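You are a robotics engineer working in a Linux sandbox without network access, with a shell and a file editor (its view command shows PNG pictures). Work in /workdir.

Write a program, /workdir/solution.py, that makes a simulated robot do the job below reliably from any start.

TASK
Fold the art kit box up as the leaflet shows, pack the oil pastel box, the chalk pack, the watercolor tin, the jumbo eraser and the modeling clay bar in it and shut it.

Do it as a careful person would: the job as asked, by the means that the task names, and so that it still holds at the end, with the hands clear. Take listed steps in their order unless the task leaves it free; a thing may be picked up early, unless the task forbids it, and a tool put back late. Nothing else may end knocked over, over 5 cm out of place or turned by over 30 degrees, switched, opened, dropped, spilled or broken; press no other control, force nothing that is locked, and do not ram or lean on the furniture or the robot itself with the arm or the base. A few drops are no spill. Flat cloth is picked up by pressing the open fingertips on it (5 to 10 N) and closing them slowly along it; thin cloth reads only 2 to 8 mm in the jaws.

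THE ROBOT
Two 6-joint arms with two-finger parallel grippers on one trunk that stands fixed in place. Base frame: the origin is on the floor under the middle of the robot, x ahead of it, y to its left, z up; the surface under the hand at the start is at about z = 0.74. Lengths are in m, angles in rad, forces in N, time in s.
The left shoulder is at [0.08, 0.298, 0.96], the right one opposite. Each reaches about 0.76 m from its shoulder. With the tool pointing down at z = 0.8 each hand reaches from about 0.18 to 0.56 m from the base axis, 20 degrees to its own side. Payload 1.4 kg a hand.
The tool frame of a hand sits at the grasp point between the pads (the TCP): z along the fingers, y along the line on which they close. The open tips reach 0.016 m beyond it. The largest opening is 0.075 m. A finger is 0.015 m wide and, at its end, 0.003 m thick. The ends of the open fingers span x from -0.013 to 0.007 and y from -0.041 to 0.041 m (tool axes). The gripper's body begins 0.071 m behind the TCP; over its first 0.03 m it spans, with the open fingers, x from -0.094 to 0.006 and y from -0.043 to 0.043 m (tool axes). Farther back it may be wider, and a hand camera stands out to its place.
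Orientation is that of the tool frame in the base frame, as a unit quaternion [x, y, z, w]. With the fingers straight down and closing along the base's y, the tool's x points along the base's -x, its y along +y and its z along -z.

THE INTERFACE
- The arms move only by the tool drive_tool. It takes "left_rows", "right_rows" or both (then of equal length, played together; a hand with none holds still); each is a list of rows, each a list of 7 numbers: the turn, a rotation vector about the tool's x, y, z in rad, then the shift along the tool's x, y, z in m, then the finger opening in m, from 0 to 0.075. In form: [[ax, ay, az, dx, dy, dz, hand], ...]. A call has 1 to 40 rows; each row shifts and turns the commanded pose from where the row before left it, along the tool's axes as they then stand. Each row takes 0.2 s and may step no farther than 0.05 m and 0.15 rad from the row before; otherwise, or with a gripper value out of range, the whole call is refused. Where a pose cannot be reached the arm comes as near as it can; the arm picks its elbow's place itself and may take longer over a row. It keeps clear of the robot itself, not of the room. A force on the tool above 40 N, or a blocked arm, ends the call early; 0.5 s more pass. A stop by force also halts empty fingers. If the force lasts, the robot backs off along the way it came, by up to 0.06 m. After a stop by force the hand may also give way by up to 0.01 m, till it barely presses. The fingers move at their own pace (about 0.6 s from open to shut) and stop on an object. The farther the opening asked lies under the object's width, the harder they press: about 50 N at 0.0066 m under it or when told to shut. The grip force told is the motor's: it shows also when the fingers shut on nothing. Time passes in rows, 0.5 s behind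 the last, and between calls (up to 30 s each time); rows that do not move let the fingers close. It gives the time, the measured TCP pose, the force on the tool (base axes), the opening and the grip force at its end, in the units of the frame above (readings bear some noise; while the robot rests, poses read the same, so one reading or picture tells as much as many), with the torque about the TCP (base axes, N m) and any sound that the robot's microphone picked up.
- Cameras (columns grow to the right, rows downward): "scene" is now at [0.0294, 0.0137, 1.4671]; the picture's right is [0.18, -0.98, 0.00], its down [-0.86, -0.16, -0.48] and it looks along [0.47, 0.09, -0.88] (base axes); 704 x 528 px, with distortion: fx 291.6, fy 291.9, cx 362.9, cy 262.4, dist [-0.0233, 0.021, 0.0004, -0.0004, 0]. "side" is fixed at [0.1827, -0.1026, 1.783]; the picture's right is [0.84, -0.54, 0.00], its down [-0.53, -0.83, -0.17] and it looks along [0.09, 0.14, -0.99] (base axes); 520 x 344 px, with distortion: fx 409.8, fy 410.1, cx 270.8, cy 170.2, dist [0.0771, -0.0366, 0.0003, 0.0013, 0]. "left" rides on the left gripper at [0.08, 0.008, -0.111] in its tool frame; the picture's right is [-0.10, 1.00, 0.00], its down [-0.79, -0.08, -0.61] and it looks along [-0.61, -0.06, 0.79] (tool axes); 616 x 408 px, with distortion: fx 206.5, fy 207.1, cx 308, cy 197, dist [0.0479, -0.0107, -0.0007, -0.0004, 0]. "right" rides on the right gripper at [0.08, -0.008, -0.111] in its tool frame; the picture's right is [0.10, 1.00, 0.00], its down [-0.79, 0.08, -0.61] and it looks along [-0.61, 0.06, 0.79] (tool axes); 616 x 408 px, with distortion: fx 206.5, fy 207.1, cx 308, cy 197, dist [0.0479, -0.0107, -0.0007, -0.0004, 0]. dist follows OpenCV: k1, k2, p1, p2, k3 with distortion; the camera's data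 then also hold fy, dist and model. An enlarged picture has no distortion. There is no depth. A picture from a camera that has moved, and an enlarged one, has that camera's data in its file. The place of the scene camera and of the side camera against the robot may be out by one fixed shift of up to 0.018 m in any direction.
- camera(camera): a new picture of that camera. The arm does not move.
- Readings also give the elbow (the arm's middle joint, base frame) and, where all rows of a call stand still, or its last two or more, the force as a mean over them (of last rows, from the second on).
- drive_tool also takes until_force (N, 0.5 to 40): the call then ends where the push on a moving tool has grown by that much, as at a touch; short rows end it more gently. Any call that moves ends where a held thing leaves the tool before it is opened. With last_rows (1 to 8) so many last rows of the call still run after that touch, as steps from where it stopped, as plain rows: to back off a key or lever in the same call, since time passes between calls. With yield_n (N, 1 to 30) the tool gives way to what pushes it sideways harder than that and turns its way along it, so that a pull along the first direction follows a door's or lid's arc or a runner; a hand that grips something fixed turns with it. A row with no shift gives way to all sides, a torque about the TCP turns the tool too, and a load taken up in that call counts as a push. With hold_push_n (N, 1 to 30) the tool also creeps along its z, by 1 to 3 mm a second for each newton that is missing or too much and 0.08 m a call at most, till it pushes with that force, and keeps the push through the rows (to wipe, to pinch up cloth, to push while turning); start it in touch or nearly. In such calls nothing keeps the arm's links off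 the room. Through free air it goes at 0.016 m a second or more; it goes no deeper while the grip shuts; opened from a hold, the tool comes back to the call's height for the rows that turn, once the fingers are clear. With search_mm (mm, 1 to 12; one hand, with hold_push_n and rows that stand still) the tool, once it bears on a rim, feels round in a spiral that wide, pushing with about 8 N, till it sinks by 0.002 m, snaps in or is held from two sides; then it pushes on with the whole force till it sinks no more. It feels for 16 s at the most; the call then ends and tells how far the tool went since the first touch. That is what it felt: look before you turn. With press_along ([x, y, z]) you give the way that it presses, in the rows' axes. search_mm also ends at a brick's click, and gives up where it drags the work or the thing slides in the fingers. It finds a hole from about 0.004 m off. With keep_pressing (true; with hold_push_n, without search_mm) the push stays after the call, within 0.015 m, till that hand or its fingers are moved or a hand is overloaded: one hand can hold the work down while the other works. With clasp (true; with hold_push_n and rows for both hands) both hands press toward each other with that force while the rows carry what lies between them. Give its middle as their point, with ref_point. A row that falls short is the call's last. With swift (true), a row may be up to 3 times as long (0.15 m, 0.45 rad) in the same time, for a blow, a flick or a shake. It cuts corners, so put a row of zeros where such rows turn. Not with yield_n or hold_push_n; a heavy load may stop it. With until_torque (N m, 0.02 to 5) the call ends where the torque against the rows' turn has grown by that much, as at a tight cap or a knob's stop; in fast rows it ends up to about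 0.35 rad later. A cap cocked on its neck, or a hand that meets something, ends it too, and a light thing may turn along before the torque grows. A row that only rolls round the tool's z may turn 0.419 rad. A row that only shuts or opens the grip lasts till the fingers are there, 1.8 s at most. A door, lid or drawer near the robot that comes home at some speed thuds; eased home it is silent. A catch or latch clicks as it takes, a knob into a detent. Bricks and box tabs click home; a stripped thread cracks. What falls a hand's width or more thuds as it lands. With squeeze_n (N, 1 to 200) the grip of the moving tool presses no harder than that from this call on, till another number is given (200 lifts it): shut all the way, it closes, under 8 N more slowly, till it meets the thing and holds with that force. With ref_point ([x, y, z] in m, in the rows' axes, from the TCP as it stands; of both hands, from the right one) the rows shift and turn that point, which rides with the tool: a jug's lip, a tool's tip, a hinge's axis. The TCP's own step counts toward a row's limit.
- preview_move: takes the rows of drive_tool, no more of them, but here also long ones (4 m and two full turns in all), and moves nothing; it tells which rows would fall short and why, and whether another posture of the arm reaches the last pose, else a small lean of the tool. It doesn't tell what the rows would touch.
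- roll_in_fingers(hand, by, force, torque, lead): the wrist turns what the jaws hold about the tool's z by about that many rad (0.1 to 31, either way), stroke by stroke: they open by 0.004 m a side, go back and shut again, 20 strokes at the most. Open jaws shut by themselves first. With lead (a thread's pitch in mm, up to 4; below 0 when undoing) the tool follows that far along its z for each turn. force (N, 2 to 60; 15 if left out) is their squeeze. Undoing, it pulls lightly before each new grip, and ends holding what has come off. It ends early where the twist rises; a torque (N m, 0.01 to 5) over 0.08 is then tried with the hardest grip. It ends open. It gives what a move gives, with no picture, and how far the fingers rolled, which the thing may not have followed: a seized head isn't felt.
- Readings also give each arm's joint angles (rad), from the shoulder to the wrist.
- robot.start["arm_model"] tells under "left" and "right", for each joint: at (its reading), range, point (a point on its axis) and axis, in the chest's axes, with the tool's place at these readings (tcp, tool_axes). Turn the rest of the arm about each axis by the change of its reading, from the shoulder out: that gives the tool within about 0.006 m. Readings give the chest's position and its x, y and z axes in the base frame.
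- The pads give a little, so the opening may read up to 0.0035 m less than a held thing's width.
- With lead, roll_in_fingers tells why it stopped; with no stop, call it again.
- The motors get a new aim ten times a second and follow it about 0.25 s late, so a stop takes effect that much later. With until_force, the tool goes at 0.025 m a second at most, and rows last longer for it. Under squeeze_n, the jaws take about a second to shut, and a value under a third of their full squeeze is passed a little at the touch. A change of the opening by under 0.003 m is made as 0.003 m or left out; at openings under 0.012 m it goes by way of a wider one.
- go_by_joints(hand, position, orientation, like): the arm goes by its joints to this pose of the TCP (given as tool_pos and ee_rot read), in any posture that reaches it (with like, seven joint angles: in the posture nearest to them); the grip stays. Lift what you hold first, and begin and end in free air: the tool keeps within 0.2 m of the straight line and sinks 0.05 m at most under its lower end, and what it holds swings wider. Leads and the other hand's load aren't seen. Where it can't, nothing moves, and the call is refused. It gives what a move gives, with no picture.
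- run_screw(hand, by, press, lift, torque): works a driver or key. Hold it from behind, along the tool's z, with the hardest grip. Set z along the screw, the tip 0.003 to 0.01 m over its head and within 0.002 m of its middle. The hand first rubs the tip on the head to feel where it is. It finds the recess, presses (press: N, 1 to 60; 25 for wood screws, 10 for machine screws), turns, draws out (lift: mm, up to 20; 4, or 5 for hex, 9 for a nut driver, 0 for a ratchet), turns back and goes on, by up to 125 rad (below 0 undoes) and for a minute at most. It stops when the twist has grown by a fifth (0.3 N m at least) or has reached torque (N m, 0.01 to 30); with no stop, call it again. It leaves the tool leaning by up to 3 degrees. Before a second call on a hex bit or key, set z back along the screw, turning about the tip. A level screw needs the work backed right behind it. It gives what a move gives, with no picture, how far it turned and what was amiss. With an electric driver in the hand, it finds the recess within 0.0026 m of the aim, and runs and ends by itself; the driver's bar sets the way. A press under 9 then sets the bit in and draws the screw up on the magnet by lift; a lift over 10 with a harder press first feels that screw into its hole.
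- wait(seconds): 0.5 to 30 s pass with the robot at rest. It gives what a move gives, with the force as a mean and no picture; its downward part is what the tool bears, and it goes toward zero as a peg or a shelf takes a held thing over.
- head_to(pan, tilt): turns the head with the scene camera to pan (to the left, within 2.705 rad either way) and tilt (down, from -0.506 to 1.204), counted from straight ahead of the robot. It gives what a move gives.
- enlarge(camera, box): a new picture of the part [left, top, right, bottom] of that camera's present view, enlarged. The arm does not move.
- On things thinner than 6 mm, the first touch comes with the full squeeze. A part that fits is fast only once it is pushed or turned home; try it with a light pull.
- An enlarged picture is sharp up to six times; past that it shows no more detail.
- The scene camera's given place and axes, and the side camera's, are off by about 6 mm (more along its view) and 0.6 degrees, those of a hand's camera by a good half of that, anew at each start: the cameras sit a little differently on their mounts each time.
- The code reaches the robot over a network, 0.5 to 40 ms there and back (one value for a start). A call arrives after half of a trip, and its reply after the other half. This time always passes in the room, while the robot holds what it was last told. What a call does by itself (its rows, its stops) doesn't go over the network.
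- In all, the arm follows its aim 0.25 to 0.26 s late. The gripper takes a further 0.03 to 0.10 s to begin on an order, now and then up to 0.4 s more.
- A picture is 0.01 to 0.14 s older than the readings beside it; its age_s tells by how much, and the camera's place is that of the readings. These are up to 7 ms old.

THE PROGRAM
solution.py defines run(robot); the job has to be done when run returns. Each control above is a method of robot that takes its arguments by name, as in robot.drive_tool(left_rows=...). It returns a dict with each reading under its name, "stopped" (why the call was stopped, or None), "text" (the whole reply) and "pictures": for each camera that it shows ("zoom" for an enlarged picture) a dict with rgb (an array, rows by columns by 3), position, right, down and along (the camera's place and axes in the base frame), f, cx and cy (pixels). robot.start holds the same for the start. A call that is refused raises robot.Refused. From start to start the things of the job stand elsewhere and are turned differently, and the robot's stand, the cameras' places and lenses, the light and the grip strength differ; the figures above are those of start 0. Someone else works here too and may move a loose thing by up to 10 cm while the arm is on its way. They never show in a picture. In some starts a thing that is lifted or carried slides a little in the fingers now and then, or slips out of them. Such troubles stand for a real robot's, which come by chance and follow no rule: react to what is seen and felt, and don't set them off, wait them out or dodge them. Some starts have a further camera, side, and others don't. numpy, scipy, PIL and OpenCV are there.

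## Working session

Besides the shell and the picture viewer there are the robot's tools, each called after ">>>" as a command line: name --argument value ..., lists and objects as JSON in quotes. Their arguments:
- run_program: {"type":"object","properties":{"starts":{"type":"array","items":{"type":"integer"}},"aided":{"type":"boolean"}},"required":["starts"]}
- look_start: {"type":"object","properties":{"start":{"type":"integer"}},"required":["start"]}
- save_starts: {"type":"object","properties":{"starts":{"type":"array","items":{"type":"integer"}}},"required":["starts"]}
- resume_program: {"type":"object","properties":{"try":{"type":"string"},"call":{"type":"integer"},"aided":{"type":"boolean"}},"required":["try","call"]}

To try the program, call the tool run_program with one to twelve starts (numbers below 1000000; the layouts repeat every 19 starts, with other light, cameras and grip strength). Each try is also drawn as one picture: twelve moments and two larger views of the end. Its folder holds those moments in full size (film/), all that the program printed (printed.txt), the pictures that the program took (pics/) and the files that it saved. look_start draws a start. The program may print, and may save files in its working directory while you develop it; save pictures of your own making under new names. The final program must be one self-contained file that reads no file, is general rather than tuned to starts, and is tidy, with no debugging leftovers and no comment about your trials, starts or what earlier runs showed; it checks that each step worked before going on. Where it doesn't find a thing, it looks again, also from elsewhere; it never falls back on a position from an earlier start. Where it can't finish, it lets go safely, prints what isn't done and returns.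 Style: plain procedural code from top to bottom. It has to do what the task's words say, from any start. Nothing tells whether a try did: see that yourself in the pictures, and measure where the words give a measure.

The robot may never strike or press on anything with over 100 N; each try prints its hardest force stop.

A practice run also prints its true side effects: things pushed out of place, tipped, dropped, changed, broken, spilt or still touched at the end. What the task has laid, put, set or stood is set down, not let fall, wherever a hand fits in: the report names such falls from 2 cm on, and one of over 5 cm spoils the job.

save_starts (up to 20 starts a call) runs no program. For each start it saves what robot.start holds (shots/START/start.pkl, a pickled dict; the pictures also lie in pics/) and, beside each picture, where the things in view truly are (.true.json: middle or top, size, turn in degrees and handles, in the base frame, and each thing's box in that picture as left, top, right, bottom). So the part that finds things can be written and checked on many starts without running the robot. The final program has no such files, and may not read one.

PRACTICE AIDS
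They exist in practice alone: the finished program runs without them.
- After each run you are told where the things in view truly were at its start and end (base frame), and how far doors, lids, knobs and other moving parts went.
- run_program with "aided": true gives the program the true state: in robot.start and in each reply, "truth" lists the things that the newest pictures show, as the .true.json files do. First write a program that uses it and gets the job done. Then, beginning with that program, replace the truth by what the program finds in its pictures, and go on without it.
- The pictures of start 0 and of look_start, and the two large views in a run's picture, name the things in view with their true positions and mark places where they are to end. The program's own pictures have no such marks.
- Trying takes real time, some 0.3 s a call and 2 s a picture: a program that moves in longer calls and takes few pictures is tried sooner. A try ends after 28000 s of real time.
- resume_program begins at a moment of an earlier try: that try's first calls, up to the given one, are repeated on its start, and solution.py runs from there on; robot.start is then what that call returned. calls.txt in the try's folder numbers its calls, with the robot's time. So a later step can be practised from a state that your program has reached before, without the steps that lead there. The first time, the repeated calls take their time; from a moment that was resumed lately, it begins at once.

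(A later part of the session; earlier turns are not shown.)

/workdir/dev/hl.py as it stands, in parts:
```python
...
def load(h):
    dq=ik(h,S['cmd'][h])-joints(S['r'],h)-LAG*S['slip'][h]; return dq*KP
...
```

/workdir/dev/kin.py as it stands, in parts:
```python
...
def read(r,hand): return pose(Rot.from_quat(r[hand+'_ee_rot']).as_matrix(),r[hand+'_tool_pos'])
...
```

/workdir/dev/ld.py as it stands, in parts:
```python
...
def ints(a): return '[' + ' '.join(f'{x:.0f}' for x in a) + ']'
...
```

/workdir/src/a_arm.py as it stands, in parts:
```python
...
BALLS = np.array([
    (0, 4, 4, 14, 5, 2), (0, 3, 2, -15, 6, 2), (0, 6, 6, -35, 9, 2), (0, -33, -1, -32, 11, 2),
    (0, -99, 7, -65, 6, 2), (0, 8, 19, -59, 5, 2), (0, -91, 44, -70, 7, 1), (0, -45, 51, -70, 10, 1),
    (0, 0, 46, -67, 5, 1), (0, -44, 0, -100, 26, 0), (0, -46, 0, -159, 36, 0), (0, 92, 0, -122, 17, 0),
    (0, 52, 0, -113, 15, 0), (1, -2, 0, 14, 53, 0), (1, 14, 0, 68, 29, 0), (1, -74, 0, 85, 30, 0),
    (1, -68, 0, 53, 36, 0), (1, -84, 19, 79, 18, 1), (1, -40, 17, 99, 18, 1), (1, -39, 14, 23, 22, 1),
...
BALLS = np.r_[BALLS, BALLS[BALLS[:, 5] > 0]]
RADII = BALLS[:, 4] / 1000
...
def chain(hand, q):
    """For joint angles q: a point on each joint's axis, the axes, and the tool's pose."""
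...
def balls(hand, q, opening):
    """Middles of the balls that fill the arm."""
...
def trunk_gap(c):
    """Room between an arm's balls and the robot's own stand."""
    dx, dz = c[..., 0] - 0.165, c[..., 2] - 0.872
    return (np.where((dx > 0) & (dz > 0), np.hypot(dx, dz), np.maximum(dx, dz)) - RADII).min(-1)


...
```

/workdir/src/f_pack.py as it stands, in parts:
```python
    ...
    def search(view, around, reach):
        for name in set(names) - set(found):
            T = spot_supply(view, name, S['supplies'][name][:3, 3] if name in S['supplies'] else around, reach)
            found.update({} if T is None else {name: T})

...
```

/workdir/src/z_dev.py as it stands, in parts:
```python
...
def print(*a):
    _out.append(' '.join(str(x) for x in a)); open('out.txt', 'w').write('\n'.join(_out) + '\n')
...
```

```bash
cd /workdir; cat src/f_pack.py src/g_main.py src/z_dev.py src/x8.py; cat /tmp/t2.py; cat dev/ld.py
```

```text
# ---------------------------------------------------------------- sliding things over the table

def drag(spots, shift, push):
    """Press the shut fingers on one of these spots and draw what lies under them along by `shift` (box frame)."""
    ways, cloud = [], box_cloud(S['angles'])
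    for hand in HANDS:
        options = holds(hand, spots, -push * Z, cloud)
        for k in range(0, len(options['cost']), len(options['cost']) // 120 + 1):
            spot, R = options['spot'][k] + S['floor'][hand] * Z, options['R'][k]
            pull = push * (0.4 * unit(shift) - Z)
            ways.append((options['cost'][k], hand, dict(
                near=[stop(spot + 14 * Z, R)], land=[stop(spot + z * Z, R) for z in (9, 6.5, 4, 1.5, -1)],
                pull=[stop(spot, R, force=-push * Z), stop(spot, R, force=pull), stop(spot + shift, R, force=pull)],
                leave=[stop(spot + shift, R, force=-push * Z), stop(spot + shift, R), stop(spot + shift + 15 * Z, R)])))
    _, hand, way, _ = reachable(ways)[0]
    print('plan drag', hand, ints(in_box(carry(way['near'][0]['T'], TIP))), ints(shift), (S['box'][:3, :3].T @ way['near'][0]['T'][:3, [0, 2]]).T.round(2).tolist())
    travel({hand: way['near'][0], OTHER[hand]: parked(OTHER[hand])})
    move(hand, *way['land'], *way['pull'], *way['leave'], step=8); st('dragged', [hand])


def carry_box(goal):
    """Take the box by a side wall and slide it to this place."""
    shifts = [between(S['box'], goal, t) @ np.linalg.inv(S['box']) for t in np.linspace(0, 1.08, 6)]

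    def stops(hand, side, along, v, slant):
        point = on_panel(side, ((SIDE_U + 29) * (1 if side == 'far' else -1), v)) + S['floor'][hand] * Z
        grip = stop(point, axes(swing(slant, -Z, -along), swing(slant, along, -Z)))
        way = [dict(grip, T=shift @ grip['T']) for shift in shifts]
        return dict(near=[raised(grip, 45, 40)], take=[raised(grip, 0, 40)] + [grip] * 4, slide=way,
                    leave=[raised(way[-1], 0, 30)] * 3 + [raised(way[-1], 45, 30)])

    def with_lid(cost, hand, stops, c):
        ends = np.array([c[0, 1], carry(np.linalg.inv(shifts[-1]), c[0, -2])])
        return cost + 200 * max(0.015 - (lid.query(ends)[0] - RADII).min(), 0)

    lid = box_cloud(S['angles'], names=('lid', 'flap', 'far wing', 'near wing'))
    ways = reachable([(abs(slant - 10) / 20 + abs(v) / 40, hand, stops(hand, side, along, v, slant))
                      for side in ('far', 'near') if S['angles'][side] > 70 for hand in HANDS
                      for along in (V, -V) for v in (-20, 0, 20) for slant in (-10, 0, 10, 20, 30)])
    _, hand, way, _ = min(ways, key=lambda way: with_lid(*way))
    print('plan carry', hand, ints(in_box(carry(way['near'][0]['T'], TIP))))
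    travel({hand: way['near'][0], OTHER[hand]: parked(OTHER[hand])})
    move(hand, *way['take'], *way['slide'], *way['leave'], step=15); st('left')


def has_wall():
    return max(S['angles']['far'], S['angles']['near']) > 70


def move_box(goal):
    if has_wall():
        carry_box(goal)
    else:
        drag([(u, v, CARD, np.hypot(u, v + 70) / 80) for u in (-40, 0) for v in (-70, -30, 10)], in_box(goal[:3, 3]), 8)
    S['box'] = goal


def place_costs(places, best):
    """How unfit these places (x, y, degrees) are for the box: off the best one, or too near the other things."""
    boxes = pose(turn(2, np.radians(places[:, 2])), places * [1, 1, 0] + TABLE * Z)
    rim = carry(frames_for(angle_row())[RIM_PANEL], RIM)[::3]
    points = carry(boxes[:, None], rim / 1000)
    costs = np.linalg.norm((places - best) / [0.025, 0.04, 10], axis=1) + 200 * np.maximum(0.015 - leaflet_gap(points).min(1), 0)
    if S['supplies']:
        mat = np.concatenate([carry(T, grid(span(0.07, 0.02), span(0.02, 0.02), [0])) for T in S['supplies'].values()])
        gaps = cKDTree(mat[:, :2]).query(points[:, rim[:, 2] < 40, :2], distance_upper_bound=0.05)[0].min(1)
        costs += 200 * np.maximum((0.03 if S['angles']['top'] < 25 else 0.015) - gaps, 0)
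    return boxes, costs


def best_plan(planner, names, best):
    """The plan for folding one of these creases, and the place where the box should lie for it."""
    here = S['box']
    now = np.array([*here[:2, 3], np.degrees(np.arctan2(here[1, 0], here[0, 0]))])
    places = np.r_[[now], grid(np.arange(max(0.33, S['first x'] - 0.09), 0.47, 0.0125), np.arange(-0.26, -0.06, 0.02),
                               np.arange(-36, 13, 4.) if has_wall() else now[2:])]
    boxes, costs = place_costs(places, best)
    costs[1:] += 1.5 if has_wall() else 5
    found, tried = (np.inf,), []
    for k in np.argsort(costs):
        if costs[k] + 1.5 > found[0] or len(tried) >= (10 if found[0] < np.inf else 40):
            break
        if k == 0 or all(np.abs((places[k] - other) / [0.02, 0.03, 7]).max() > 1 for other in tried):
            tried.append(places[k])
            S['box'] = boxes[k]
            for name in names:
                with suppress(Trouble):
                    plan = planner(name)
                    found = min(found, (costs[k] + plan['cost'], plan, boxes[k] if k else None), key=lambda f: f[0])
                    if plan['cost'] < 2.5:
                        break
    S['box'] = here
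    if len(found) == 1:
        raise Trouble('no posture found')
    return found[1:]


# ---------------------------------------------------------------- packing

MAT = 5.0
# Length, width and height; range of hue and of saturation; the squeeze that it takes; its place and way in the box.
SUPPLIES = {
    'chalk pack': dict(size=(85, 44, 21), hue=(105, 175), saturation=(0.25, 1), squeeze=12, slot=(38, -15), way=U),
    'watercolor tin': dict(size=(100, 40, 17), hue=(205, 240), saturation=(0.36, 1), squeeze=12, slot=(36, 38), way=U),
    'modeling clay bar': dict(size=(75, 28, 20), hue=(16, 60), saturation=(0.45, 1), squeeze=6, slot=(22, -62), way=U),
    'oil pastel box': dict(size=(90, 50, 18), hue=(250, 320), saturation=(0.3, 1), squeeze=12, slot=(-58, -28), way=V),
    'jumbo eraser': dict(size=(62, 26, 18), hue=(318, 374), saturation=(0.13, 0.72), squeeze=6, slot=(-56, 45), way=U)}


def spot_supply(view, name, around, reach):
    """The pose (x along its length) of the patch of this thing's colour and size near a point of the room, or None."""
    thing, step = SUPPLIES[name], reach / 160
    length, width, height = np.array(thing['size']) / 1000
    middle = np.array([*around[:2], TABLE + MAT / 1000 + height / 2])
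    spots = pixels(view, middle + grid(span(reach, step), span(reach, step), [0]).reshape(321, 321, 3), view['eye'])
    rgb = cv2.remap(view['rgb'], (spots - 0.5).astype(np.float32), None, cv2.INTER_LINEAR)
    hue, saturation, value = cv2.split(cv2.cvtColor((rgb / S['white'][view['camera']]).astype(np.float32), cv2.COLOR_RGB2HSV))
    coloured = ((hue - thing['hue'][0]) % 360 < np.ptp(thing['hue'])) & (saturation > thing['saturation'][0])
    outlines, found = [], []
    for least in (18, 27, 40):
        mask = (coloured & (saturation <= thing['saturation'][1]) & (value * saturation > least)).astype(np.uint8)
        for operation, size in ((cv2.MORPH_OPEN, 0.002), (cv2.MORPH_CLOSE, 0.01), (cv2.MORPH_OPEN, 0.005)):
            mask = cv2.morphologyEx(mask, operation, cv2.getStructuringElement(cv2.MORPH_ELLIPSE, (int(size / step) | 1,) * 2))
        outlines += cv2.findContours(mask, cv2.RETR_EXTERNAL, cv2.CHAIN_APPROX_SIMPLE)[0]
    for outline in outlines:
        corners = (cv2.boxPoints(cv2.minAreaRect(outline))[:, ::-1] - 160) * step
        short, long = sorted(np.diff(corners[:3], axis=0), key=np.linalg.norm)
        T = pose(turn(2, np.arctan2(long[1], long[0])), middle + [*corners.mean(0), 0])
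        sight = carry(np.linalg.inv(T), view['eye'][:3, 3])
        seen = np.array([np.linalg.norm(long), np.linalg.norm(short)]) + step
        sides = height * np.abs(sight[:2] / sight[2])
        misfit = (np.maximum(np.abs(seen - [length, width] - sides / 2) - sides / 2, 0) / [length, width]).sum()
        misfit += 0.5 * max(0.8 - cv2.contourArea(outline) * step ** 2 / seen.prod(), 0)
        if misfit < 0.5:
            found.append((misfit + distance(T, pose(np.eye(3), middle))[0] / 2, T))
    return min(found, key=lambda f: f[0])[1] if found else None


def find_supplies(names, elsewhere):
    """Look for these things with the head's camera and, if need be, with the left hand's from several sides."""
    def search(view, around, reach):
        for name in set(names) - set(found):
            T = spot_supply(view, name, S['supplies'][name][:3, 3] if name in S['supplies'] else around, reach)
            found.update({} if T is None else {name: T})

    found, around = {}, np.array([0.42, 0.2, TABLE])
    search(take_view('scene', around + grid([-0.27, 0.3], [-0.45, 0.3], [0])), around, 0.32)
    if len(found) >= 2:
        around = np.median([T[:3, 3] for T in found.values()], 0)
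    for x in (0.22, 0.4, 0.6) * elsewhere:
        if len(found) < len(names):
            area = grid([x - 0.06, x, x + 0.06], around[1] + span(0.1, 0.05), [TABLE])
            tips = grid([0.25, 0.33, 0.41, 0.49], [around[1], around[1] + 0.08], [TABLE + 0.15])
            travel({'left': view_stops('left', tips, area, 1)[0]})
            search(take_view('left', np.r_[area - 0.06 * (U + V), area + 0.06 * (U + V)]), area.mean(0), 0.2)
    S['supplies'].update(found)
    return found


def lies_in_box(name):
    length, width, _ = SUPPLIES[name]['size']
    corners = in_box(carry(S['supplies'][name], grid([-length, length], [-width, width], [0]) / 2000))
    return np.all(np.abs(corners[:, :2]) < [SIDE_U + 2, FRONT_V + 2])


def packing_stops(hand, name, middle, length, slot, slant, lean):
    """Take a thing (its middle's place under it, the way of its length) across its width and set it on its slot."""
    width = SUPPLIES[name]['size'][1]

    def at(foot, along, w, up=0, leaning=0, press=0):
        down = swing(leaning, swing(slant, -Z, -along), np.cross(Z, along))
        low = 4 + abs(np.sin(np.radians(leaning))) * width / 2
        return stop(foot + (low + up + S['floor'][hand]) * Z, axes(down, swing(slant, along, -Z)), w, -press * Z)

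    place, wide = np.array([*SUPPLIES[name]['slot'], CARD]), min(width + 22, 75)
    over = [at(middle, length, 0, 66), at(place, slot, 0, 66)]
    q = np.linspace(*[joints_for(hand, p['T']) for p in over], 12)[1:-1]
    across = [dict(over[0], T=pose(turn(2, np.arctan2(*T[1::-1, 1]) - np.arctan2(*over[0]['T'][1::-1, 1]))
                                   @ over[0]['T'][:3, :3], [*T[:2, 3], over[0]['T'][2, 3]])) for T in tool_at(hand, q)]
    return dict(near=[at(middle, length, 75, 45, lean)], down=[at(middle, length, wide, 30, lean), at(middle, length, wide, 0, lean)],
                grip=[at(middle, length, 0, 0, lean)], lift=[at(middle, length, 0, 15, lean), over[0]],
                across=across + over[1:], lower=[at(place, slot, 0, 8)], land=[at(place, slot, 0, -2), at(place, slot, 0, -2, press=2)],
                leave=[at(place, slot, width + 5, -1)] * 4 + [at(place, slot, width + 5, 25), at(place, slot, width + 5, 66)])


def packing_way(name):
    T = np.linalg.inv(S['box']) @ S['supplies'][name]
    middle = T[:3, 3] * [1000, 1000, 0] + MAT * Z
    return reachable([(slant / 30 + abs(lean) / 4 + 2 * (hand == 'right'), hand,
                       packing_stops(hand, name, middle, a * T[:3, 0], b * SUPPLIES[name]['way'], slant, lean))
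                      for hand in HANDS for a in (1, -1) for b in (1, -1) for slant in (0, 10, 20, 28)
                      for lean in (0, -7, 7)])[0][1:3]


def pack(name):
    """Go over a thing, look at it closely, take it and set it in the box."""
    hand, way = packing_way(name)
    for _ in range(3):
        if distance(S['aim'][hand]['T'], way['near'][0]['T'])[0] > 0.01:
            travel({hand: way['near'][0], OTHER[hand]: parked(OTHER[hand])})
        before = S['supplies'][name]
        T = spot_supply(take_view(hand, carry(before, grid([-0.08, 0.07], [-0.1, 0.1], [0]))), name, before[:3, 3], 0.13)
        if T is None:
            raise Trouble(f'the {name} is not where it was')
        S['supplies'][name] = T
        print('seen', name, ints(1000 * (T - before)[:2, 3]), item_error(name))
        hand, way = packing_way(name)
        if np.all(np.array(distance(S['aim'][hand]['T'], way['near'][0]['T'])) < [0.02, 0.25]):
            break
    print('plan', name, hand, (S['box'][:3, :3].T @ way['land'][0]['T'][:3, [0, 2]]).T.round(2).tolist())
    move(hand, *way['near'], *way['down'], step=10); st('down', [hand])
    move(hand, *way['grip'], rest=7, squeeze_n=SUPPLIES[name]['squeeze']); st('grip', [hand])
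    if abs(1000 * S['reading'][hand + '_gripper_width'] - SUPPLIES[name]['size'][1]) > 10:
        raise Trouble(f'no hold on the {name}')
    move(hand, *way['lift'], *way['across'], *way['lower'], holding=True, step=20); st('over', [hand])
    move(hand, *way['land'], holding=True, step=3); st('land', [hand])
    if S['reading'][hand + '_gripper_width'] < 0.012:
        raise Trouble(f'the {name} has slipped out')
    move(hand, *way['leave'], step=12, squeeze_n=200)
    S['supplies'][name] = S['box'] @ pose(axes(Z, SUPPLIES[name]['way']), np.array([*SUPPLIES[name]['slot'], CARD]) / 1000)
    S['packed'].add(name)


def draw_in(name):
    """Draw a thing that lies too far off, or too near the stand, toward the middle of the left hand's reach."""
    T = S['supplies'][name]
    way = T[:3, 1] * np.sign(T[0, 1] * (0.4 - T[0, 3])) @ S['box'][:3, :3]
    top = in_box(T[:3, 3]) * [1, 1, 0] + (MAT + SUPPLIES[name]['size'][2]) * Z
    drag([(*(top + d * SUPPLIES[name]['size'][1] * way), d) for d in (0, 0.25)], 55 * way, 5)


# ---------------------------------------------------------------- the job

FOLDING_PLACE, PACKING_PLACE = (0.405, -0.1, -8), (0.4, -0.09, -28)      # where the arms reach best: x, y, degrees


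def fold(least, planner, place, action=make_stroke):
    """Work on these creases till each is seen to keep its least angle."""
    for _ in range(6 + 3 * len(least)):
        names = [name for name in least if S['angles'][name] < least[name]]
        if not names:
            return
        moved, expected = (), {}
        try:
            plan, goal = best_plan(planner, names, place)
            print('==', S['reading']['time'], names[0], 'move' if goal is not None else plan['after'])
            if goal is None:
                moved = list(plan['after'])
                action(**plan)
                expected = plan['after']
            else:
                move_box(goal)
        except Trouble as trouble:
            print('trouble:', trouble)
            let_go()
        look(moved, expected)
    if any(S['angles'][name] < least[name] for name in least):
        raise Trouble('could not fold: ' + ', '.join(least))


def pack_supplies():
    """Pack what is not yet in the box, the things within reach first, till all are seen inside."""
    for _ in range(10):
        for name in find_supplies(set(SUPPLIES) - S['packed'], True) | find_supplies(S['packed'], False):
            S['packed'] = S['packed'] | {name} if lies_in_box(name) else S['packed'] - {name}
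        loose = [name for name in SUPPLIES if name not in S['packed']]
        print('==', S['reading']['time'], 'loose', loose)
        if not loose:
            return
        try:
            out_of_reach = []
            for name in filter(S['supplies'].__contains__, loose):
                try:
                    packing_way(name)
                except Trouble:
                    out_of_reach.append(name)
                else:
                    pack(name)
            for name in out_of_reach[:1]:
                draw_in(name)
        except Trouble as trouble:
            print('trouble:', trouble)
            let_go()
        look()
    raise Trouble('could not pack: ' + ', '.join(loose))


def job():
    if 'first x' not in S:
        calibrate()
        S['first x'] = S['box'][0, 3]
        find_supplies(SUPPLIES, False)
    for k, stage in enumerate((
        lambda: fold({'far': 76, 'near': 76}, plan_side, FOLDING_PLACE),
        lambda: fold({'far front': 55, 'near back': 55, 'near front': 55, 'far back': 55}, plan_ear, FOLDING_PLACE),
        lambda: fold({'inner': 80}, plan_front, FOLDING_PLACE),
        lambda: fold({'back': 13}, plan_back, FOLDING_PLACE),
        lambda: fold({'back': 34}, plan_back, PACKING_PLACE),
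        lambda: fold({'far wing': 84, 'near wing': 84}, plan_wing, PACKING_PLACE),
        lambda: fold({'flap': 50}, plan_flap, PACKING_PLACE),
        pack_supplies,
        lambda: fold({'lid': 80}, plan_shut, PACKING_PLACE, shut))):
        if k >= S.get('stage', 0):
            S['stage'] = k
            stage()

# ================================================================ DEV ONLY
import pickle, time, copy, base64, zlib
RESUME = None
np.set_printoptions(precision=3, suppress=True, linewidth=200)
LOG = []; _out = []
def print(*a):
    _out.append(' '.join(str(x) for x in a)); open('out.txt', 'w').write('\n'.join(_out) + '\n')
NAMES = {'left side': 'far', 'right side': 'near', 'left front ear': 'far front', 'right front ear': 'near front', 'left back ear': 'far back',
         'right back ear': 'near back', 'front wall': 'front', 'wall top': 'top', 'inner wall': 'inner', 'back wall': 'back', 'lid': 'lid',
         'left lid wing': 'far wing', 'right lid wing': 'near wing', 'lid flap': 'flap'}
TRUTH = {}; TRUE = {n: 0 for n in NAMES.values()}
def note(name, r, kw):
    for t in r.get('truth') or []:
        n = t['name'].replace('art kit box ', ''); TRUTH[n] = t
        if n in NAMES and not S.get('mock'): TRUE[NAMES[n]] = t['now']
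    LOG.append(dict(name=name, kw=kw, told={h: T.copy() for h, T in S.get('told', {}).items()}, r={k: v for k, v in r.items() if k != 'pictures'}))
    odd = [l for l in r.get('text', '').split('\n') if any(w in l for w in ('sound', 'click', 'thud', 'heard', 'out of reach', 'left the tool'))]
    if odd and name != 'start': print('   !', len(LOG) - 1, [l[:150] for l in odd])
_call = call
def snapshot(): return copy.deepcopy({k: v for k, v in S.items() if k not in ('robot', 'reading', 'scene', 'side', 'spy')})
def call(name, **kw):
    LOG[-1]['S'] = snapshot(); LOG[-1]['TRUE'] = dict(TRUE)
    r = _call(name, **kw); note(name, r, kw); return r
VIEWS = []
_take_view = take_view
def take_view(camera, points):
    v = _take_view(camera, points); r = LOG[-1]['r']
    VIEWS.append(dict({k: x for k, x in v.items() if k not in ('light', 'rgb')}, png=cv2.imencode('.png', v['rgb'])[1], log=len(LOG) - 1))
    return v
def true_box():
    if 'mockbox' in S: return S['mockbox']
    t = TRUTH['art kit box']; a = [np.radians(t['yaw'] - 180)]
    T = {t['name'].replace('art kit box ', ''): t for t in LOG[-1]['r'].get('truth') or []}
    if 'right side' in T: a.append(np.arctan2(-T['right side']['axis'][0], T['right side']['axis'][1]))
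    if 'front wall' in T: a.append(np.arctan2(T['front wall']['axis'][1], T['front wall']['axis'][0]))
    return pose(turn(2, np.angle(np.exp(1j * np.array(a)).sum())), [*t['centre'][:2], 0.74])
def true_look(cam='side'):
    call('camera', camera=cam); S['box'] = true_box(); S['angles'] = dict(TRUE)
def felt(h):
    q = joints_for(h, read_pose(h)); tau = STIFFNESS * (joints_for(h, S['told'][h]) - q - LAG * S['slip'][h])
    pts, ax, T = chain(h, q); J = np.cross(ax, carry(T, S['aim'][h]['at']) - pts); W = 1 / (STIFFNESS * LAG)
    return S['box'][:3, :3].T @ np.linalg.lstsq(J * W[:, None], tau * W, rcond=None)[0]
def ints(a): return '[' + ' '.join(f'{x:.0f}' for x in a) + ']'
def st(tag, hands=HANDS):
    r = S['reading']; s = f"{len(LOG)-1} {tag}"
    for h in hands:
        d = S['aim'][h]; c = in_box(carry(d['T'], d['at']))
        if np.abs(c[:2]).max() < 380 and c[2] < 180 or len(hands) == 1:
            s += f" |{h[0]} {ints(fingertip(h))} e{ints(fingertip(h) - c)} F{ints(felt(h))} w{r[h + '_gripper_width'] * 1000:.0f}"
    T = {t['name'].replace('art kit box ', ''): t for t in LOG[-1]['r'].get('truth') or []}; b = T.get('art kit box')
    if b and hands: s += f" |box {ints(in_box(b['centre']))} {b['yaw'] - 180:.0f} {b['tilt']}"
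    seen = S.setdefault('seen', {}); ch = {n: a for n, a in TRUE.items() if abs(a - seen.get(n, 0)) > 0.9}; seen.update(ch)
    print(s, ' '.join(f"{n.replace(' ', '_')}={a:.0f}" for n, a in ch.items()))
def bp():
    P = true_box(); return f"box {P[0,3]:.3f} {P[1,3]:.3f} {np.degrees(np.arctan2(P[1,0], P[0,0])):.0f} " + ' '.join(f"{n.replace(' ', '_')}={a:.0f}" for n, a in TRUE.items() if abs(a) > 0.9)
def resync(h):
    start_from_reading(h); C = S['told'][h]
    call('go_by_joints', hand=h, position=C[:3, 3].tolist(), orientation=Rotation.from_matrix(C[:3, :3]).as_quat().tolist(), like=np.insert(joints_for(h, C), 2, 0).tolist())
def dev_begin(robot):
    note('start', robot.start, {})
    if RESUME:
        state, true = pickle.loads(zlib.decompress(base64.b64decode(RESUME))); S.update(state, robot=robot); TRUE.update(true); call('wait', seconds=0.5) if 0 else None
        S['reading'] = robot.start if 'left_tool_pos' in robot.start else robot.wait(seconds=0.5)
    else: begin(robot)
def project(p, P):
    d = np.asarray(P, float) - p['position']; z = d @ p['along']; x = d @ p['right'] / z; y = d @ p['down'] / z
    return np.stack([p['cx'] + p['f'] * x, p['cy'] + p.get('fy', p['f']) * y], -1)
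def zoom(cam, P=(0, 0, 20), half=0.2):
    p = S.get(cam) if cam == 'side' or cam == 'scene' else None
    p = S[cam] = p or call('camera', camera=cam)['pictures'][cam]; P = in_room(P); u, v = project(p, P)
    w = half * p['f'] / ((P - p['position']) @ p['along']); H, W = p['rgb'].shape[:2]; h = w * H / W
    u = np.clip(u, w, W - w); v = np.clip(v, h, H - h)
    return call('enlarge', camera=cam, box=[int(u - w), int(v - h), int(u + w), int(v + h)])
def run(robot):
    dev_begin(robot)
    try: main()
    except Trouble as e: print('TROUBLE', len(LOG) - 1, e)
    except Exception:
        import traceback; print('CRASH', traceback.format_exc()[-900:])
    save(); print('end t', S['reading']['time'])
    if TRUTH: print(bp(), where())
def where():
    return {n.split()[-2]: ints(np.array(t['centre'][:2]) * 1000) for n, t in TRUTH.items() if n in SUPPLIES or n in ('art kit box', 'supplies mat')}
def item_error(name):
    if name not in TRUTH: return ''
    t = TRUTH[name]; T = S['supplies'][name]; g = S['box'][:2, 3] - true_box()[:2, 3]
    return f"err {ints(1000 * (T[:2, 3] - t['centre'][:2] - g))} {(np.degrees(np.arctan2(T[1, 0], T[0, 0])) - t['yaw'] + 90) % 180 - 90:.0f}"
_look = look
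def look(names=(), expected={}):
    t0 = time.time(); old = dict(S['angles']); oldbox = S['box']; n = len(VIEWS)
    try: _look(names, expected)
    except Trouble:
        if not TRUTH: raise
        print('LOOK FAILED')
    LOOKS.append(dict(views=(n, len(VIEWS)), old=old, names=names, expected=expected, oldbox=oldbox, box=S['box'], angles=dict(S['angles']), true=dict(TRUE), truebox=true_box() if TRUTH else None, gauge=S.get('gauge')))
    B = S['box']; s = f"look {len(LOOKS) - 1} @{len(LOG) - 1} m{S['match']:.2f} {B[0,3]:.3f} {B[1,3]:.3f} {np.degrees(np.arctan2(B[1,0], B[0,0])):.0f} "
    s += ' '.join(f"{n.replace(' ', '_')}={a:.0f}" + (f"({TRUE[n]:.0f})" if TRUTH else '') for n, a in S['angles'].items() if n != 'floor' and (abs(a - old[n]) > 5 or n in expected or TRUTH and abs(a - TRUE[n]) > 5))
    if TRUTH:
        d = np.linalg.inv(S['gauge'] @ true_box()) @ B; s += f" | err {ints(d[:2, 3] * 1000)} {np.degrees(d[1, 0]):.1f}"
        if CRUTCH:
            bad = {n: a for n, a in TRUE.items() if abs(a - S['angles'][n]) > CRUTCH}; S['angles'].update(bad)
            if bad or np.abs(d[:2, 3]).max() > 0.008: s += ' CRUTCH'; S['box'] = S['gauge'] @ true_box()
    print(s)
LOOKS = []; CRUTCH = 0
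_calibrate = calibrate
def calibrate():
    _calibrate(); x = S['dev']; print('calibrated t', S['reading']['time'], 'scene', x[3:9].round(1), 'leaflet', S['leaflet'][:2, 3], round(S['leaflet width'], 2), round(np.degrees(S['leaflet'][1, 0])))
    if TRUTH:
        S['gauge'] = S['box'] @ np.linalg.inv(true_box()); print(where(), 'gauge', ints(1000 * (S['box'] - true_box())[:2, 3]))
_find = find_supplies
def find_supplies(names, elsewhere):
    found = _find(names, elsewhere); print('found', len(LOG) - 1, {n.split()[-2]: ints(1000 * T[:2, 3]) + item_error(n) for n, T in found.items()}, 'missing', set(names) - set(found)); return found
def save():
    LOG[-1]['S'] = snapshot(); LOG[-1]['TRUE'] = dict(TRUE)
    for n, x in (('log', LOG), ('views', VIEWS), ('looks', LOOKS)): pickle.dump(x, open(n + '.pkl', 'wb'))
CRUTCH = 0
def main():
    job()
    call('wait', seconds=30); look(('back',))
exec(open('/workdir/dev/ld.py').read())
def c(f,*a):
    try: p=f(*a); return f"{p['cost']:4.1f}{p['hand'][0]}"
    except Trouble as e: return '  -  '
st=eval(sys.argv[1])
for a in (-28,-16,-4):
  for x in (0.38,0.41,0.44):
    row=[]
    for y in (-0.07,-0.12):
      place(x,y,a); S['angles'].update({'back':st[0],'lid':st[1],'near wing':0,'far wing':0})
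      r=[c(plan_wing,'near wing'),c(plan_wing,'far wing')]
      S['angles'].update({'near wing':66,'far wing':66}); r+=[c(plan_wing,'near wing'),c(plan_wing,'far wing')]
      if st[0]<35: S['angles'].update({'back':22,'lid':22}); r+=[c(plan_back,0)]
      row.append(f"y{y} "+' '.join(r))
    print(st,a,x,' | '.join(row),flush=True)
# load the src files with a start-9 calibration, for offline planning
import sys, numpy as np
exec(''.join(open(f'/workdir/src/{n}.py').read() for n in ('a_arm', 'b_box', 'c_move', 'd_see', 'e_fold', 'f_pack', 'g_main')))
np.set_printoptions(precision=2, suppress=True, linewidth=200)
def ints(a): return '[' + ' '.join(f'{x:.0f}' for x in a) + ']'
S['offset'] = {h: np.zeros(6) for h in HANDS}
S['sag'] = {h: np.radians([0, 0.1, 0.1, 0.5, 0, 0]) for h in HANDS}
S['packed'] = set(); S['supplies'] = {}; S['leaflet'] = pose(np.eye(3), [0.9, 0, 0.74]); S['leaflet width'] = 0.4
S['floor'] = {'left': 0, 'right': 0}
def place(x, y, a): S['box'] = pose(turn(2, np.radians(a)), [x, y, 0.74])
DONE = {'far': 90, 'near': 90, 'far front': 90, 'near front': 90, 'far back': 83, 'near back': 83, 'front': 90, 'top': 82, 'inner': 98}
S['angles'] = {n: 0 for n in PANELS} | DONE
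import pickle, time, copy, glob
def load_views(d):
    V = pickle.load(open(d + '/views.pkl', 'rb'))
    for v in V:
        v['rgb'] = cv2.imdecode(v['png'], 1); v['light'] = np.log(v['rgb'].mean(2, dtype=np.float32) + 20)
    return V
def load_log(d): return pickle.load(open(d + '/log.pkl', 'rb'))
def drawn(v, box, row, eye, w=None):
    fr = frames_for(row); seen = np.flatnonzero(rim_in_sight(box, fr, eye, np.arange(len(RIM)))); sp, ways = rim_pixels(v, box, fr, eye, seen)
    c = contrast(v, sp, ways, 2); ok = in_picture(v, sp); im = cv2.resize(v['rgb'], None, fx=2, fy=2, interpolation=cv2.INTER_CUBIC)
    for p, k in zip(sp[ok], c[ok]): cv2.circle(im, (int(p[0] * 2), int(p[1] * 2)), 2, (0, 255, 0) if k > 0.3 else (255, 0, 0), -1)
    return im
sys.path.insert(0, '/workdir/dev'); from viz import montage
```

```bash
cd /workdir; cat /tmp/t4.py; cat src/x10.py; cat dev/o.sh dev/at.py; ls runs | tail -15
```

```text
exec(open('/workdir/dev/ld.py').read())
O=pickle.load(open('/workdir/runs/090_start9/probe.pkl','rb')); bad=[];good=[]
for qs,t in O:
    m=re.search(r'fall short: row (\d+)',t)
    if m: k=int(m[1])-1; bad.append(qs[k]); good+=list(qs[max(k-4,0):k-1])
    else: good+=list(qs[-6:])
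bad,good=np.array(bad),np.array(good)
def gaps(q,t,r):
    c=balls('right',q,0.05); P=chain('right',q)[0]; o=P[:,1]+t*(P[:,2]-P[:,1])
    m=BALLS[:,0]<2
    return (np.linalg.norm(c[:,m]-o[:,None],axis=-1)-RADII[m]-r)
for t in (-0.2,0,0.2,0.4):
    b,g=gaps(bad,t,0).min(1),gaps(good,t,0).min(1); print(t,ints(np.percentile(b*1000,[0,25,50,75,100])),ints(np.percentile(g*1000,[0,1,5,25,50])))
def g2(q,o):
    c=balls('right',q,0.05); m=BALLS[:,0]<2; return np.linalg.norm(c[:,m]-o,axis=-1)-RADII[m]
from scipy.optimize import minimize
for o0 in ([0.06,-0.3,0.96],[0.06,-0.3,0.9]):
    f=lambda o: np.std(g2(bad,o).min(1))
    o=minimize(f,o0,method='Nelder-Mead').x; b,g=g2(bad,o).min(1),g2(good,o).min(1); print(o.round(3),ints(np.percentile(b*1000,[0,25,50,75,100])),ints(np.percentile(g*1000,[0,1,5,25,50])), g2(bad,o).argmin(1))
print('j3',np.percentile(bad[:,2],[0,50,100]))
def main():
    rng = np.random.default_rng(0); h = 'right'
    travel({k: parked(k) for k in HANDS})
    q0 = joints_for(h, S['told'][h]); out = []
    while len(out) < 150:
        q1 = rng.uniform([-0.3, -1.45, 2.3, 0.3, 0.8, -1.9], [1.4, -0.2, 3.0, 1.45, 2.2, 1.9])
        qs = np.linspace(q0, q1, 41)[1:]
        if trunk_gap(balls(h, qs, 0.05)).min() < 0.012: continue
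        Ts = tool_at(h, qs)
        if np.abs(joints_for(h, Ts) - qs).max() > 0.01: continue
        try: t = S['robot'].preview_move(right_rows=rows_for(list(Ts), [0.05] * 40, S['told'][h]))['text']
        except Exception as e: t = 'refused ' + str(e)
        out.append((qs, t))
    pickle.dump(out, open('probe.pkl', 'wb'))
#!/bin/bash
cd /workdir; d=$(ls -dt runs/*|head -1); echo $d; cut -c1-${1:-230} $d/out.txt
"""call number in calls.txt for a log index"""
import sys, pickle
d=sys.argv[1]; L=pickle.load(open(d+'/log.pkl','rb')); C=[l.split() for l in open(d+'/calls.txt') if l[0].isdigit() or l.strip()[0].isdigit()]
C=[c for c in C if c[-1]!='preview_move']; off=len(C)-len(L)
for i in sys.argv[2:]: print('log',i,L[int(i)]['name'],L[int(i)]['r'].get('time'),'-> call',C[int(i)+off])
077_start9
078_start9
079_start9
080_start9
081_start9
082_start23
083_start24
083_start9
084_start9
085_start9
086_start9
087_start9
088_start9
089_start9
090_start9
```

```bash
cd /workdir; cat > /tmp/t5.py <<'E'
exec(open('/workdir/dev/ld.py').read())
O=pickle.load(open('/workdir/runs/090_start9/probe.pkl','rb')); bad=[];good=[]
for qs,t in O:
    m=re.search(r'fall short: row (\d+)',t)
    if m: k=int(m[1])-1; bad.append(qs[k]); good+=list(qs[max(k-4,0):k-1])
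    else: good+=list(qs[-6:])
bad,good=np.array(bad),np.array(good); print(len(bad),len(good))
def g2(q,o):
    c=balls('right',q,0.05); m=BALLS[:,0]<2; return np.linalg.norm(c[:,m]-o,axis=-1)-RADII[m]
for o in ([0.06,-0.3,0.96],[0.07,-0.3,0.96],[0.08,-0.3,0.96],[0.08,-0.3,0.94],[0.08,-0.3,0.98],[0.07,-0.29,0.95]):
    b,g=g2(bad,o).min(1),g2(good,o).min(1); print(o,ints(np.percentile(b*1000,[0,25,50,75,90,100])),ints(np.percentile(g*1000,[0,1,5,25,50])))
print(set(re.sub(r'[\d.]+','#',t)[:200] for qs,t in O))
E
python3 /tmp/t5.py
```

```text
31 807
[0.06, -0.3, 0.96] [30 44 50 65 75 89] [35 52 63 84 119]
[0.07, -0.3, 0.96] [22 38 45 63 72 82] [31 47 57 80 112]
[0.08, -0.3, 0.96] [15 31 40 63 72 75] [30 41 50 78 107]
[0.08, -0.3, 0.94] [30 43 52 78 82 89] [40 49 60 88 117]
[0.08, -0.3, 0.98] [4 23 33 56 64 73] [11 28 41 68 98]
[0.07, -0.29, 0.95] [31 41 47 64 74 86] [41 50 57 83 115]
{"right hand would fall short: row # (row #: the arm would meet the robot's body; short by # m and # rad; no clear posture reaches the last pose from here; it does with the tool turned by [-#, -#, -#] r", "right hand would fall short: row #, #, #, #, #, #, #, #, #, # (row #: the arm would meet the robot's body; short by # m and # rad; no clear posture reaches the last pose from here; it does with the to", "right hand would fall short: row #, #, #, #, #, #, # (row #: the arm would meet the robot's body; short by # m and # rad; no clear posture reaches the last pose from here)", "right hand would fall short: row #, # (row #: the arm would meet the robot's body; short by # m and # rad; no clear posture reaches the last pose from here; it does with the tool turned by [-#, -#, -#", "right hand would fall short: row #, #, #, # (row #: the arm would meet the robot's body; short by # m and # rad; no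 clear posture reaches the last pose from here; it does with the tool turned by [-#, ", 'every row is in reach', "right hand would fall short: row #, #, #, #, # (row #: the arm would meet the robot's body; short by # m and # rad; no clear posture reaches the last pose from here; it does with the tool turned by [-", "right hand would fall short: row #, #, #, #, #, #, #, #, #, #, #, #, #, #, # (row #: the arm would meet the robot's body; short by # m and # rad; no clear posture reaches the last pose from here)", "right hand would fall short: row #, #, # (row #: the arm would meet the robot's body; short by # m and # rad; no clear posture reaches the last pose from here; it does with the tool turned by [#, #, #", "right hand would fall short: row # (row #: the arm would meet the robot's body; short by # m and # rad; no clear posture reaches the last pose from here; it does with the tool turned by [-#, #, -#] ra", "right hand would fall short: row #, #, # (row #: the arm would meet the robot's body; short by # m and # rad; no clear posture reaches the last pose from here; it does with the tool turned by [-#, #, ", "right hand would fall short: row #, #, #, #, # (row #: the arm would meet the robot's body; short by # m and # rad; no clear posture reaches the last pose from here)", "right hand would fall short: row #, #, #, #, #, #, #, #, #, # (row #: the arm would meet the robot's body; short by # m and # rad; no clear posture reaches the last pose from here)", "right hand would fall short: row #, #, #, #, #, #, #, #, # (row #: the arm would meet the robot's body; short by # m and # rad; no clear posture reaches the last pose from here; it does with the tool ", "right hand would fall short: row #, #, #, #, #, #, #, #, #, #, #, #, # (row #: the arm would meet the robot's body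; short by # m and # rad; no clear posture reaches the last pose from here; it does wi", "right hand would fall short: row #, #, #, #, #, # (row #: the arm would meet the robot's body; short by # m and # rad; no clear posture reaches the last pose from here; it does with the tool turned by", "right hand would fall short: row #, #, #, # (row #: the arm would meet the robot's body; short by # m and # rad; no clear posture reaches the last pose from here; it does with the tool turned by [#, #", "right hand would fall short: row #, #, #, #, #, #, #, #, #, #, # (row #: the arm would meet the robot's body; short by # m and # rad; no clear posture reaches the last pose from here; it does with the", "right hand would fall short: row #, #, #, #, #, #, #, # (row #: the arm would meet the robot's body; short by # m and # rad; no clear posture reaches the last pose from here; it does with the tool tur", "right hand would fall short: row #, #, #, #, #, #, #, #, #, # (row #: the arm would meet the robot's body; short by # m and # rad; another posture of the arm reaches the last pose)"}
```

```bash
cd /workdir; cat > /tmp/t5.py <<'E'
exec(open('/workdir/dev/ld.py').read())
O=pickle.load(open('/workdir/runs/090_start9/probe.pkl','rb')); bad=[];good=[]
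for qs,t in O:
    m=re.search(r'fall short: row (\d+)',t)
    if m: k=int(m[1])-1; bad.append(qs[k]); good+=list(qs[max(k-4,0):k-1])
    else: good+=list(qs[-6:])
bad,good=np.array(bad),np.array(good); print(len(bad),len(good))
fail=np.array([[0.95,-1.22,2.7,1.13,1.69,-1.74]])
m=BALLS[:,0]<2
def seg(c,a,b):
    t=np.clip(((c-a[:,None])*(b-a)[:,None]).sum(-1)/((b-a)**2).sum(-1)[:,None],0,1); return np.linalg.norm(c-a[:,None]-t[...,None]*(b-a)[:,None],axis=-1)
def g(q,kind):
    c=balls('right',q,0.05)[:,m]; P=chain('right',q)[0]
    if kind==0: d=seg(c,P[:,1],P[:,2])
    if kind==1: d=seg(c,P[:,0],P[:,0]-0.09*Z)
    if kind==2: d=seg(c,P[:,0],P[:,1])
    if kind==3: d=seg(c,P[:,1],P[:,1]-0.05*Z)
    return d-RADII[m]
for k in range(4):
    b,gg=g(bad,k).min(1),g(good,k).min(1); print(k,ints(np.percentile(b*1000,[0,25,50,75,90,100])),ints(np.percentile(gg*1000,[0,1,5,25,50])),ints(g(fail,k).min(1)*1000), g(fail,k).argmin(1))
for q in bad: print(q, [ints(g(q[None],k).min(1)*1000)+str(g(q[None],k).argmin()) for k in range(4)], ints(1000*trunk_gap(balls('right',q[None],.05))))
print(BALLS[m][:, :5].astype(int).tolist())
E
python3 /tmp/t5.py
```

```text
31 807
0 [23 29 32 39 48 56] [29 38 45 67 103] [28] [7]
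1 [30 44 50 65 75 89] [35 52 63 84 119] [46] [7]
2 [25 30 36 54 64 70] [30 41 50 73 104] [28] [7]
3 [25 30 35 54 66 70] [30 41 49 73 104] [28] [7]
[ 0.51 -0.43  2.49  1.38  1.82 -1.79] ['[33]6', '[51]6', '[35]6', '[35]6'] [41]
[ 0.82 -1.12  2.57  0.66  1.85 -0.09] ['[29]11', '[43]11', '[29]11', '[29]11'] [79]
[ 0.45 -0.81  2.37  1.34  1.12  0.17] ['[43]11', '[75]25', '[61]25', '[61]25'] [77]
[ 0.2  -0.4   2.56  1.38  0.99  0.5 ] ['[36]27', '[53]28', '[36]27', '[36]27'] [53]
[ 1.08 -0.75  2.5   0.77  1.95  0.48] ['[56]11', '[71]11', '[56]11', '[56]11'] [64]
[ 1.   -0.71  2.43  1.44  1.23 -1.21] ['[25]2', '[43]2', '[25]2', '[25]2'] [44]
[ 0.33 -0.89  2.56  0.68  1.51 -0.14] ['[27]11', '[44]11', '[27]11', '[27]11'] [93]
[ 0.36 -0.43  2.56  0.58  1.21  0.17] ['[48]11', '[65]11', '[48]11', '[48]11'] [55]
[-0.09 -1.35  2.54  1.19  1.63 -0.7 ] ['[30]5', '[46]5', '[30]5', '[30]5'] [60]
[ 1.02 -0.79  2.43  1.06  1.65  0.38] ['[48]11', '[65]11', '[63]11', '[63]11'] [61]
[ 0.59 -0.92  2.47  0.87  1.87  0.46] ['[52]11', '[63]11', '[52]11', '[52]11'] [95]
[ 0.98 -1.09  2.6   0.95  1.01 -0.64] ['[33]11', '[44]11', '[33]11', '[33]11'] [68]
[-0.09 -1.06  2.53  1.29  1.67 -0.89] ['[29]5', '[40]5', '[29]5', '[29]5'] [44]
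[ 1.06 -1.21  2.6   0.79  1.87 -0.19] ['[26]11', '[31]11', '[28]11', '[28]11'] [72]
[ 1.   -0.92  2.45  1.01  1.28 -0.3 ] ['[29]11', '[42]11', '[39]11', '[40]11'] [77]
[-0.3  -0.97  2.56  0.87  1.49 -0.27] ['[23]11', '[30]11', '[25]11', '[25]11'] [81]
[-0.22 -0.97  2.38  1.06  1.44  0.06] ['[32]11', '[55]11', '[55]11', '[58]11'] [91]
[ 1.14 -0.79  2.54  0.62  1.23  0.19] ['[51]11', '[65]11', '[51]11', '[51]11'] [71]
[ 0.61 -1.15  2.47  1.3   1.43 -0.67] ['[31]2', '[47]5', '[31]2', '[31]2'] [63]
[ 0.2  -0.37  2.53  1.39  1.23  0.81] ['[30]27', '[50]27', '[30]27', '[30]27'] [41]
[-0.14 -0.65  2.35  1.29  1.4  -0.04] ['[23]11', '[83]11', '[70]22', '[70]22'] [60]
[-0.02 -0.68  2.44  0.85  1.44  0.12] ['[40]11', '[55]11', '[44]11', '[44]11'] [98]
[ 0.53 -0.4   2.34  1.3   1.23  0.09] ['[36]11', '[89]22', '[70]22', '[70]22'] [48]
[ 0.77 -0.99  2.52  1.22  1.71  1.  ] ['[32]25', '[50]25', '[32]25', '[32]25'] [41]
[ 0.5  -0.94  2.34  1.12  1.   -0.12] ['[37]11', '[64]11', '[64]11', '[67]11'] [93]
[ 0.9  -0.73  2.7   1.13  1.09  1.48] ['[39]27', '[52]27', '[39]27', '[33]26'] [25]
[ 0.26 -0.72  2.37  1.45  1.72 -0.15] ['[28]11', '[49]2', '[30]1', '[30]0'] [64]
[-0.32 -0.75  2.5   1.32  1.26  0.53] ['[31]25', '[44]25', '[31]25', '[31]25'] [41]
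[ 0.54 -0.53  2.34  1.44  0.99  0.08] ['[40]11', '[80]25', '[66]25', '[66]25'] [79]
[ 1.19 -1.02  2.66  1.19  1.01  1.21] ['[36]27', '[50]27', '[36]27', '[36]27'] [51]
[ 1.29 -0.51  2.48  1.36  1.76 -0.66] ['[30]5', '[46]5', '[31]2', '[31]2'] [38]
[[0, 4, 4, 14, 5], [0, 3, 2, -15, 6], [0, 6, 6, -35, 9], [0, -33, -1, -32, 11], [0, -99, 7, -65, 6], [0, 8, 19, -59, 5], [0, -91, 44, -70, 7], [0, -45, 51, -70, 10], [0, 0, 46, -67, 5], [0, -44, 0, -100, 26], [0, -46, 0, -159, 36], [0, 92, 0, -122, 17], [0, 52, 0, -113, 15], [1, -2, 0, 14, 53], [1, 14, 0, 68, 29], [1, -74, 0, 85, 30], [1, -68, 0, 53, 36], [1, -84, 19, 79, 18], [1, -40, 17, 99, 18], [1, -39, 14, 23, 22], [0, 4, 4, 14, 5], [0, 3, 2, -15, 6], [0, 6, 6, -35, 9], [0, -33, -1, -32, 11], [0, -99, 7, -65, 6], [0, 8, 19, -59, 5], [0, -91, 44, -70, 7], [0, -45, 51, -70, 10], [0, 0, 46, -67, 5], [1, -84, 19, 79, 18], [1, -40, 17, 99, 18], [1, -39, 14, 23, 22]]
```

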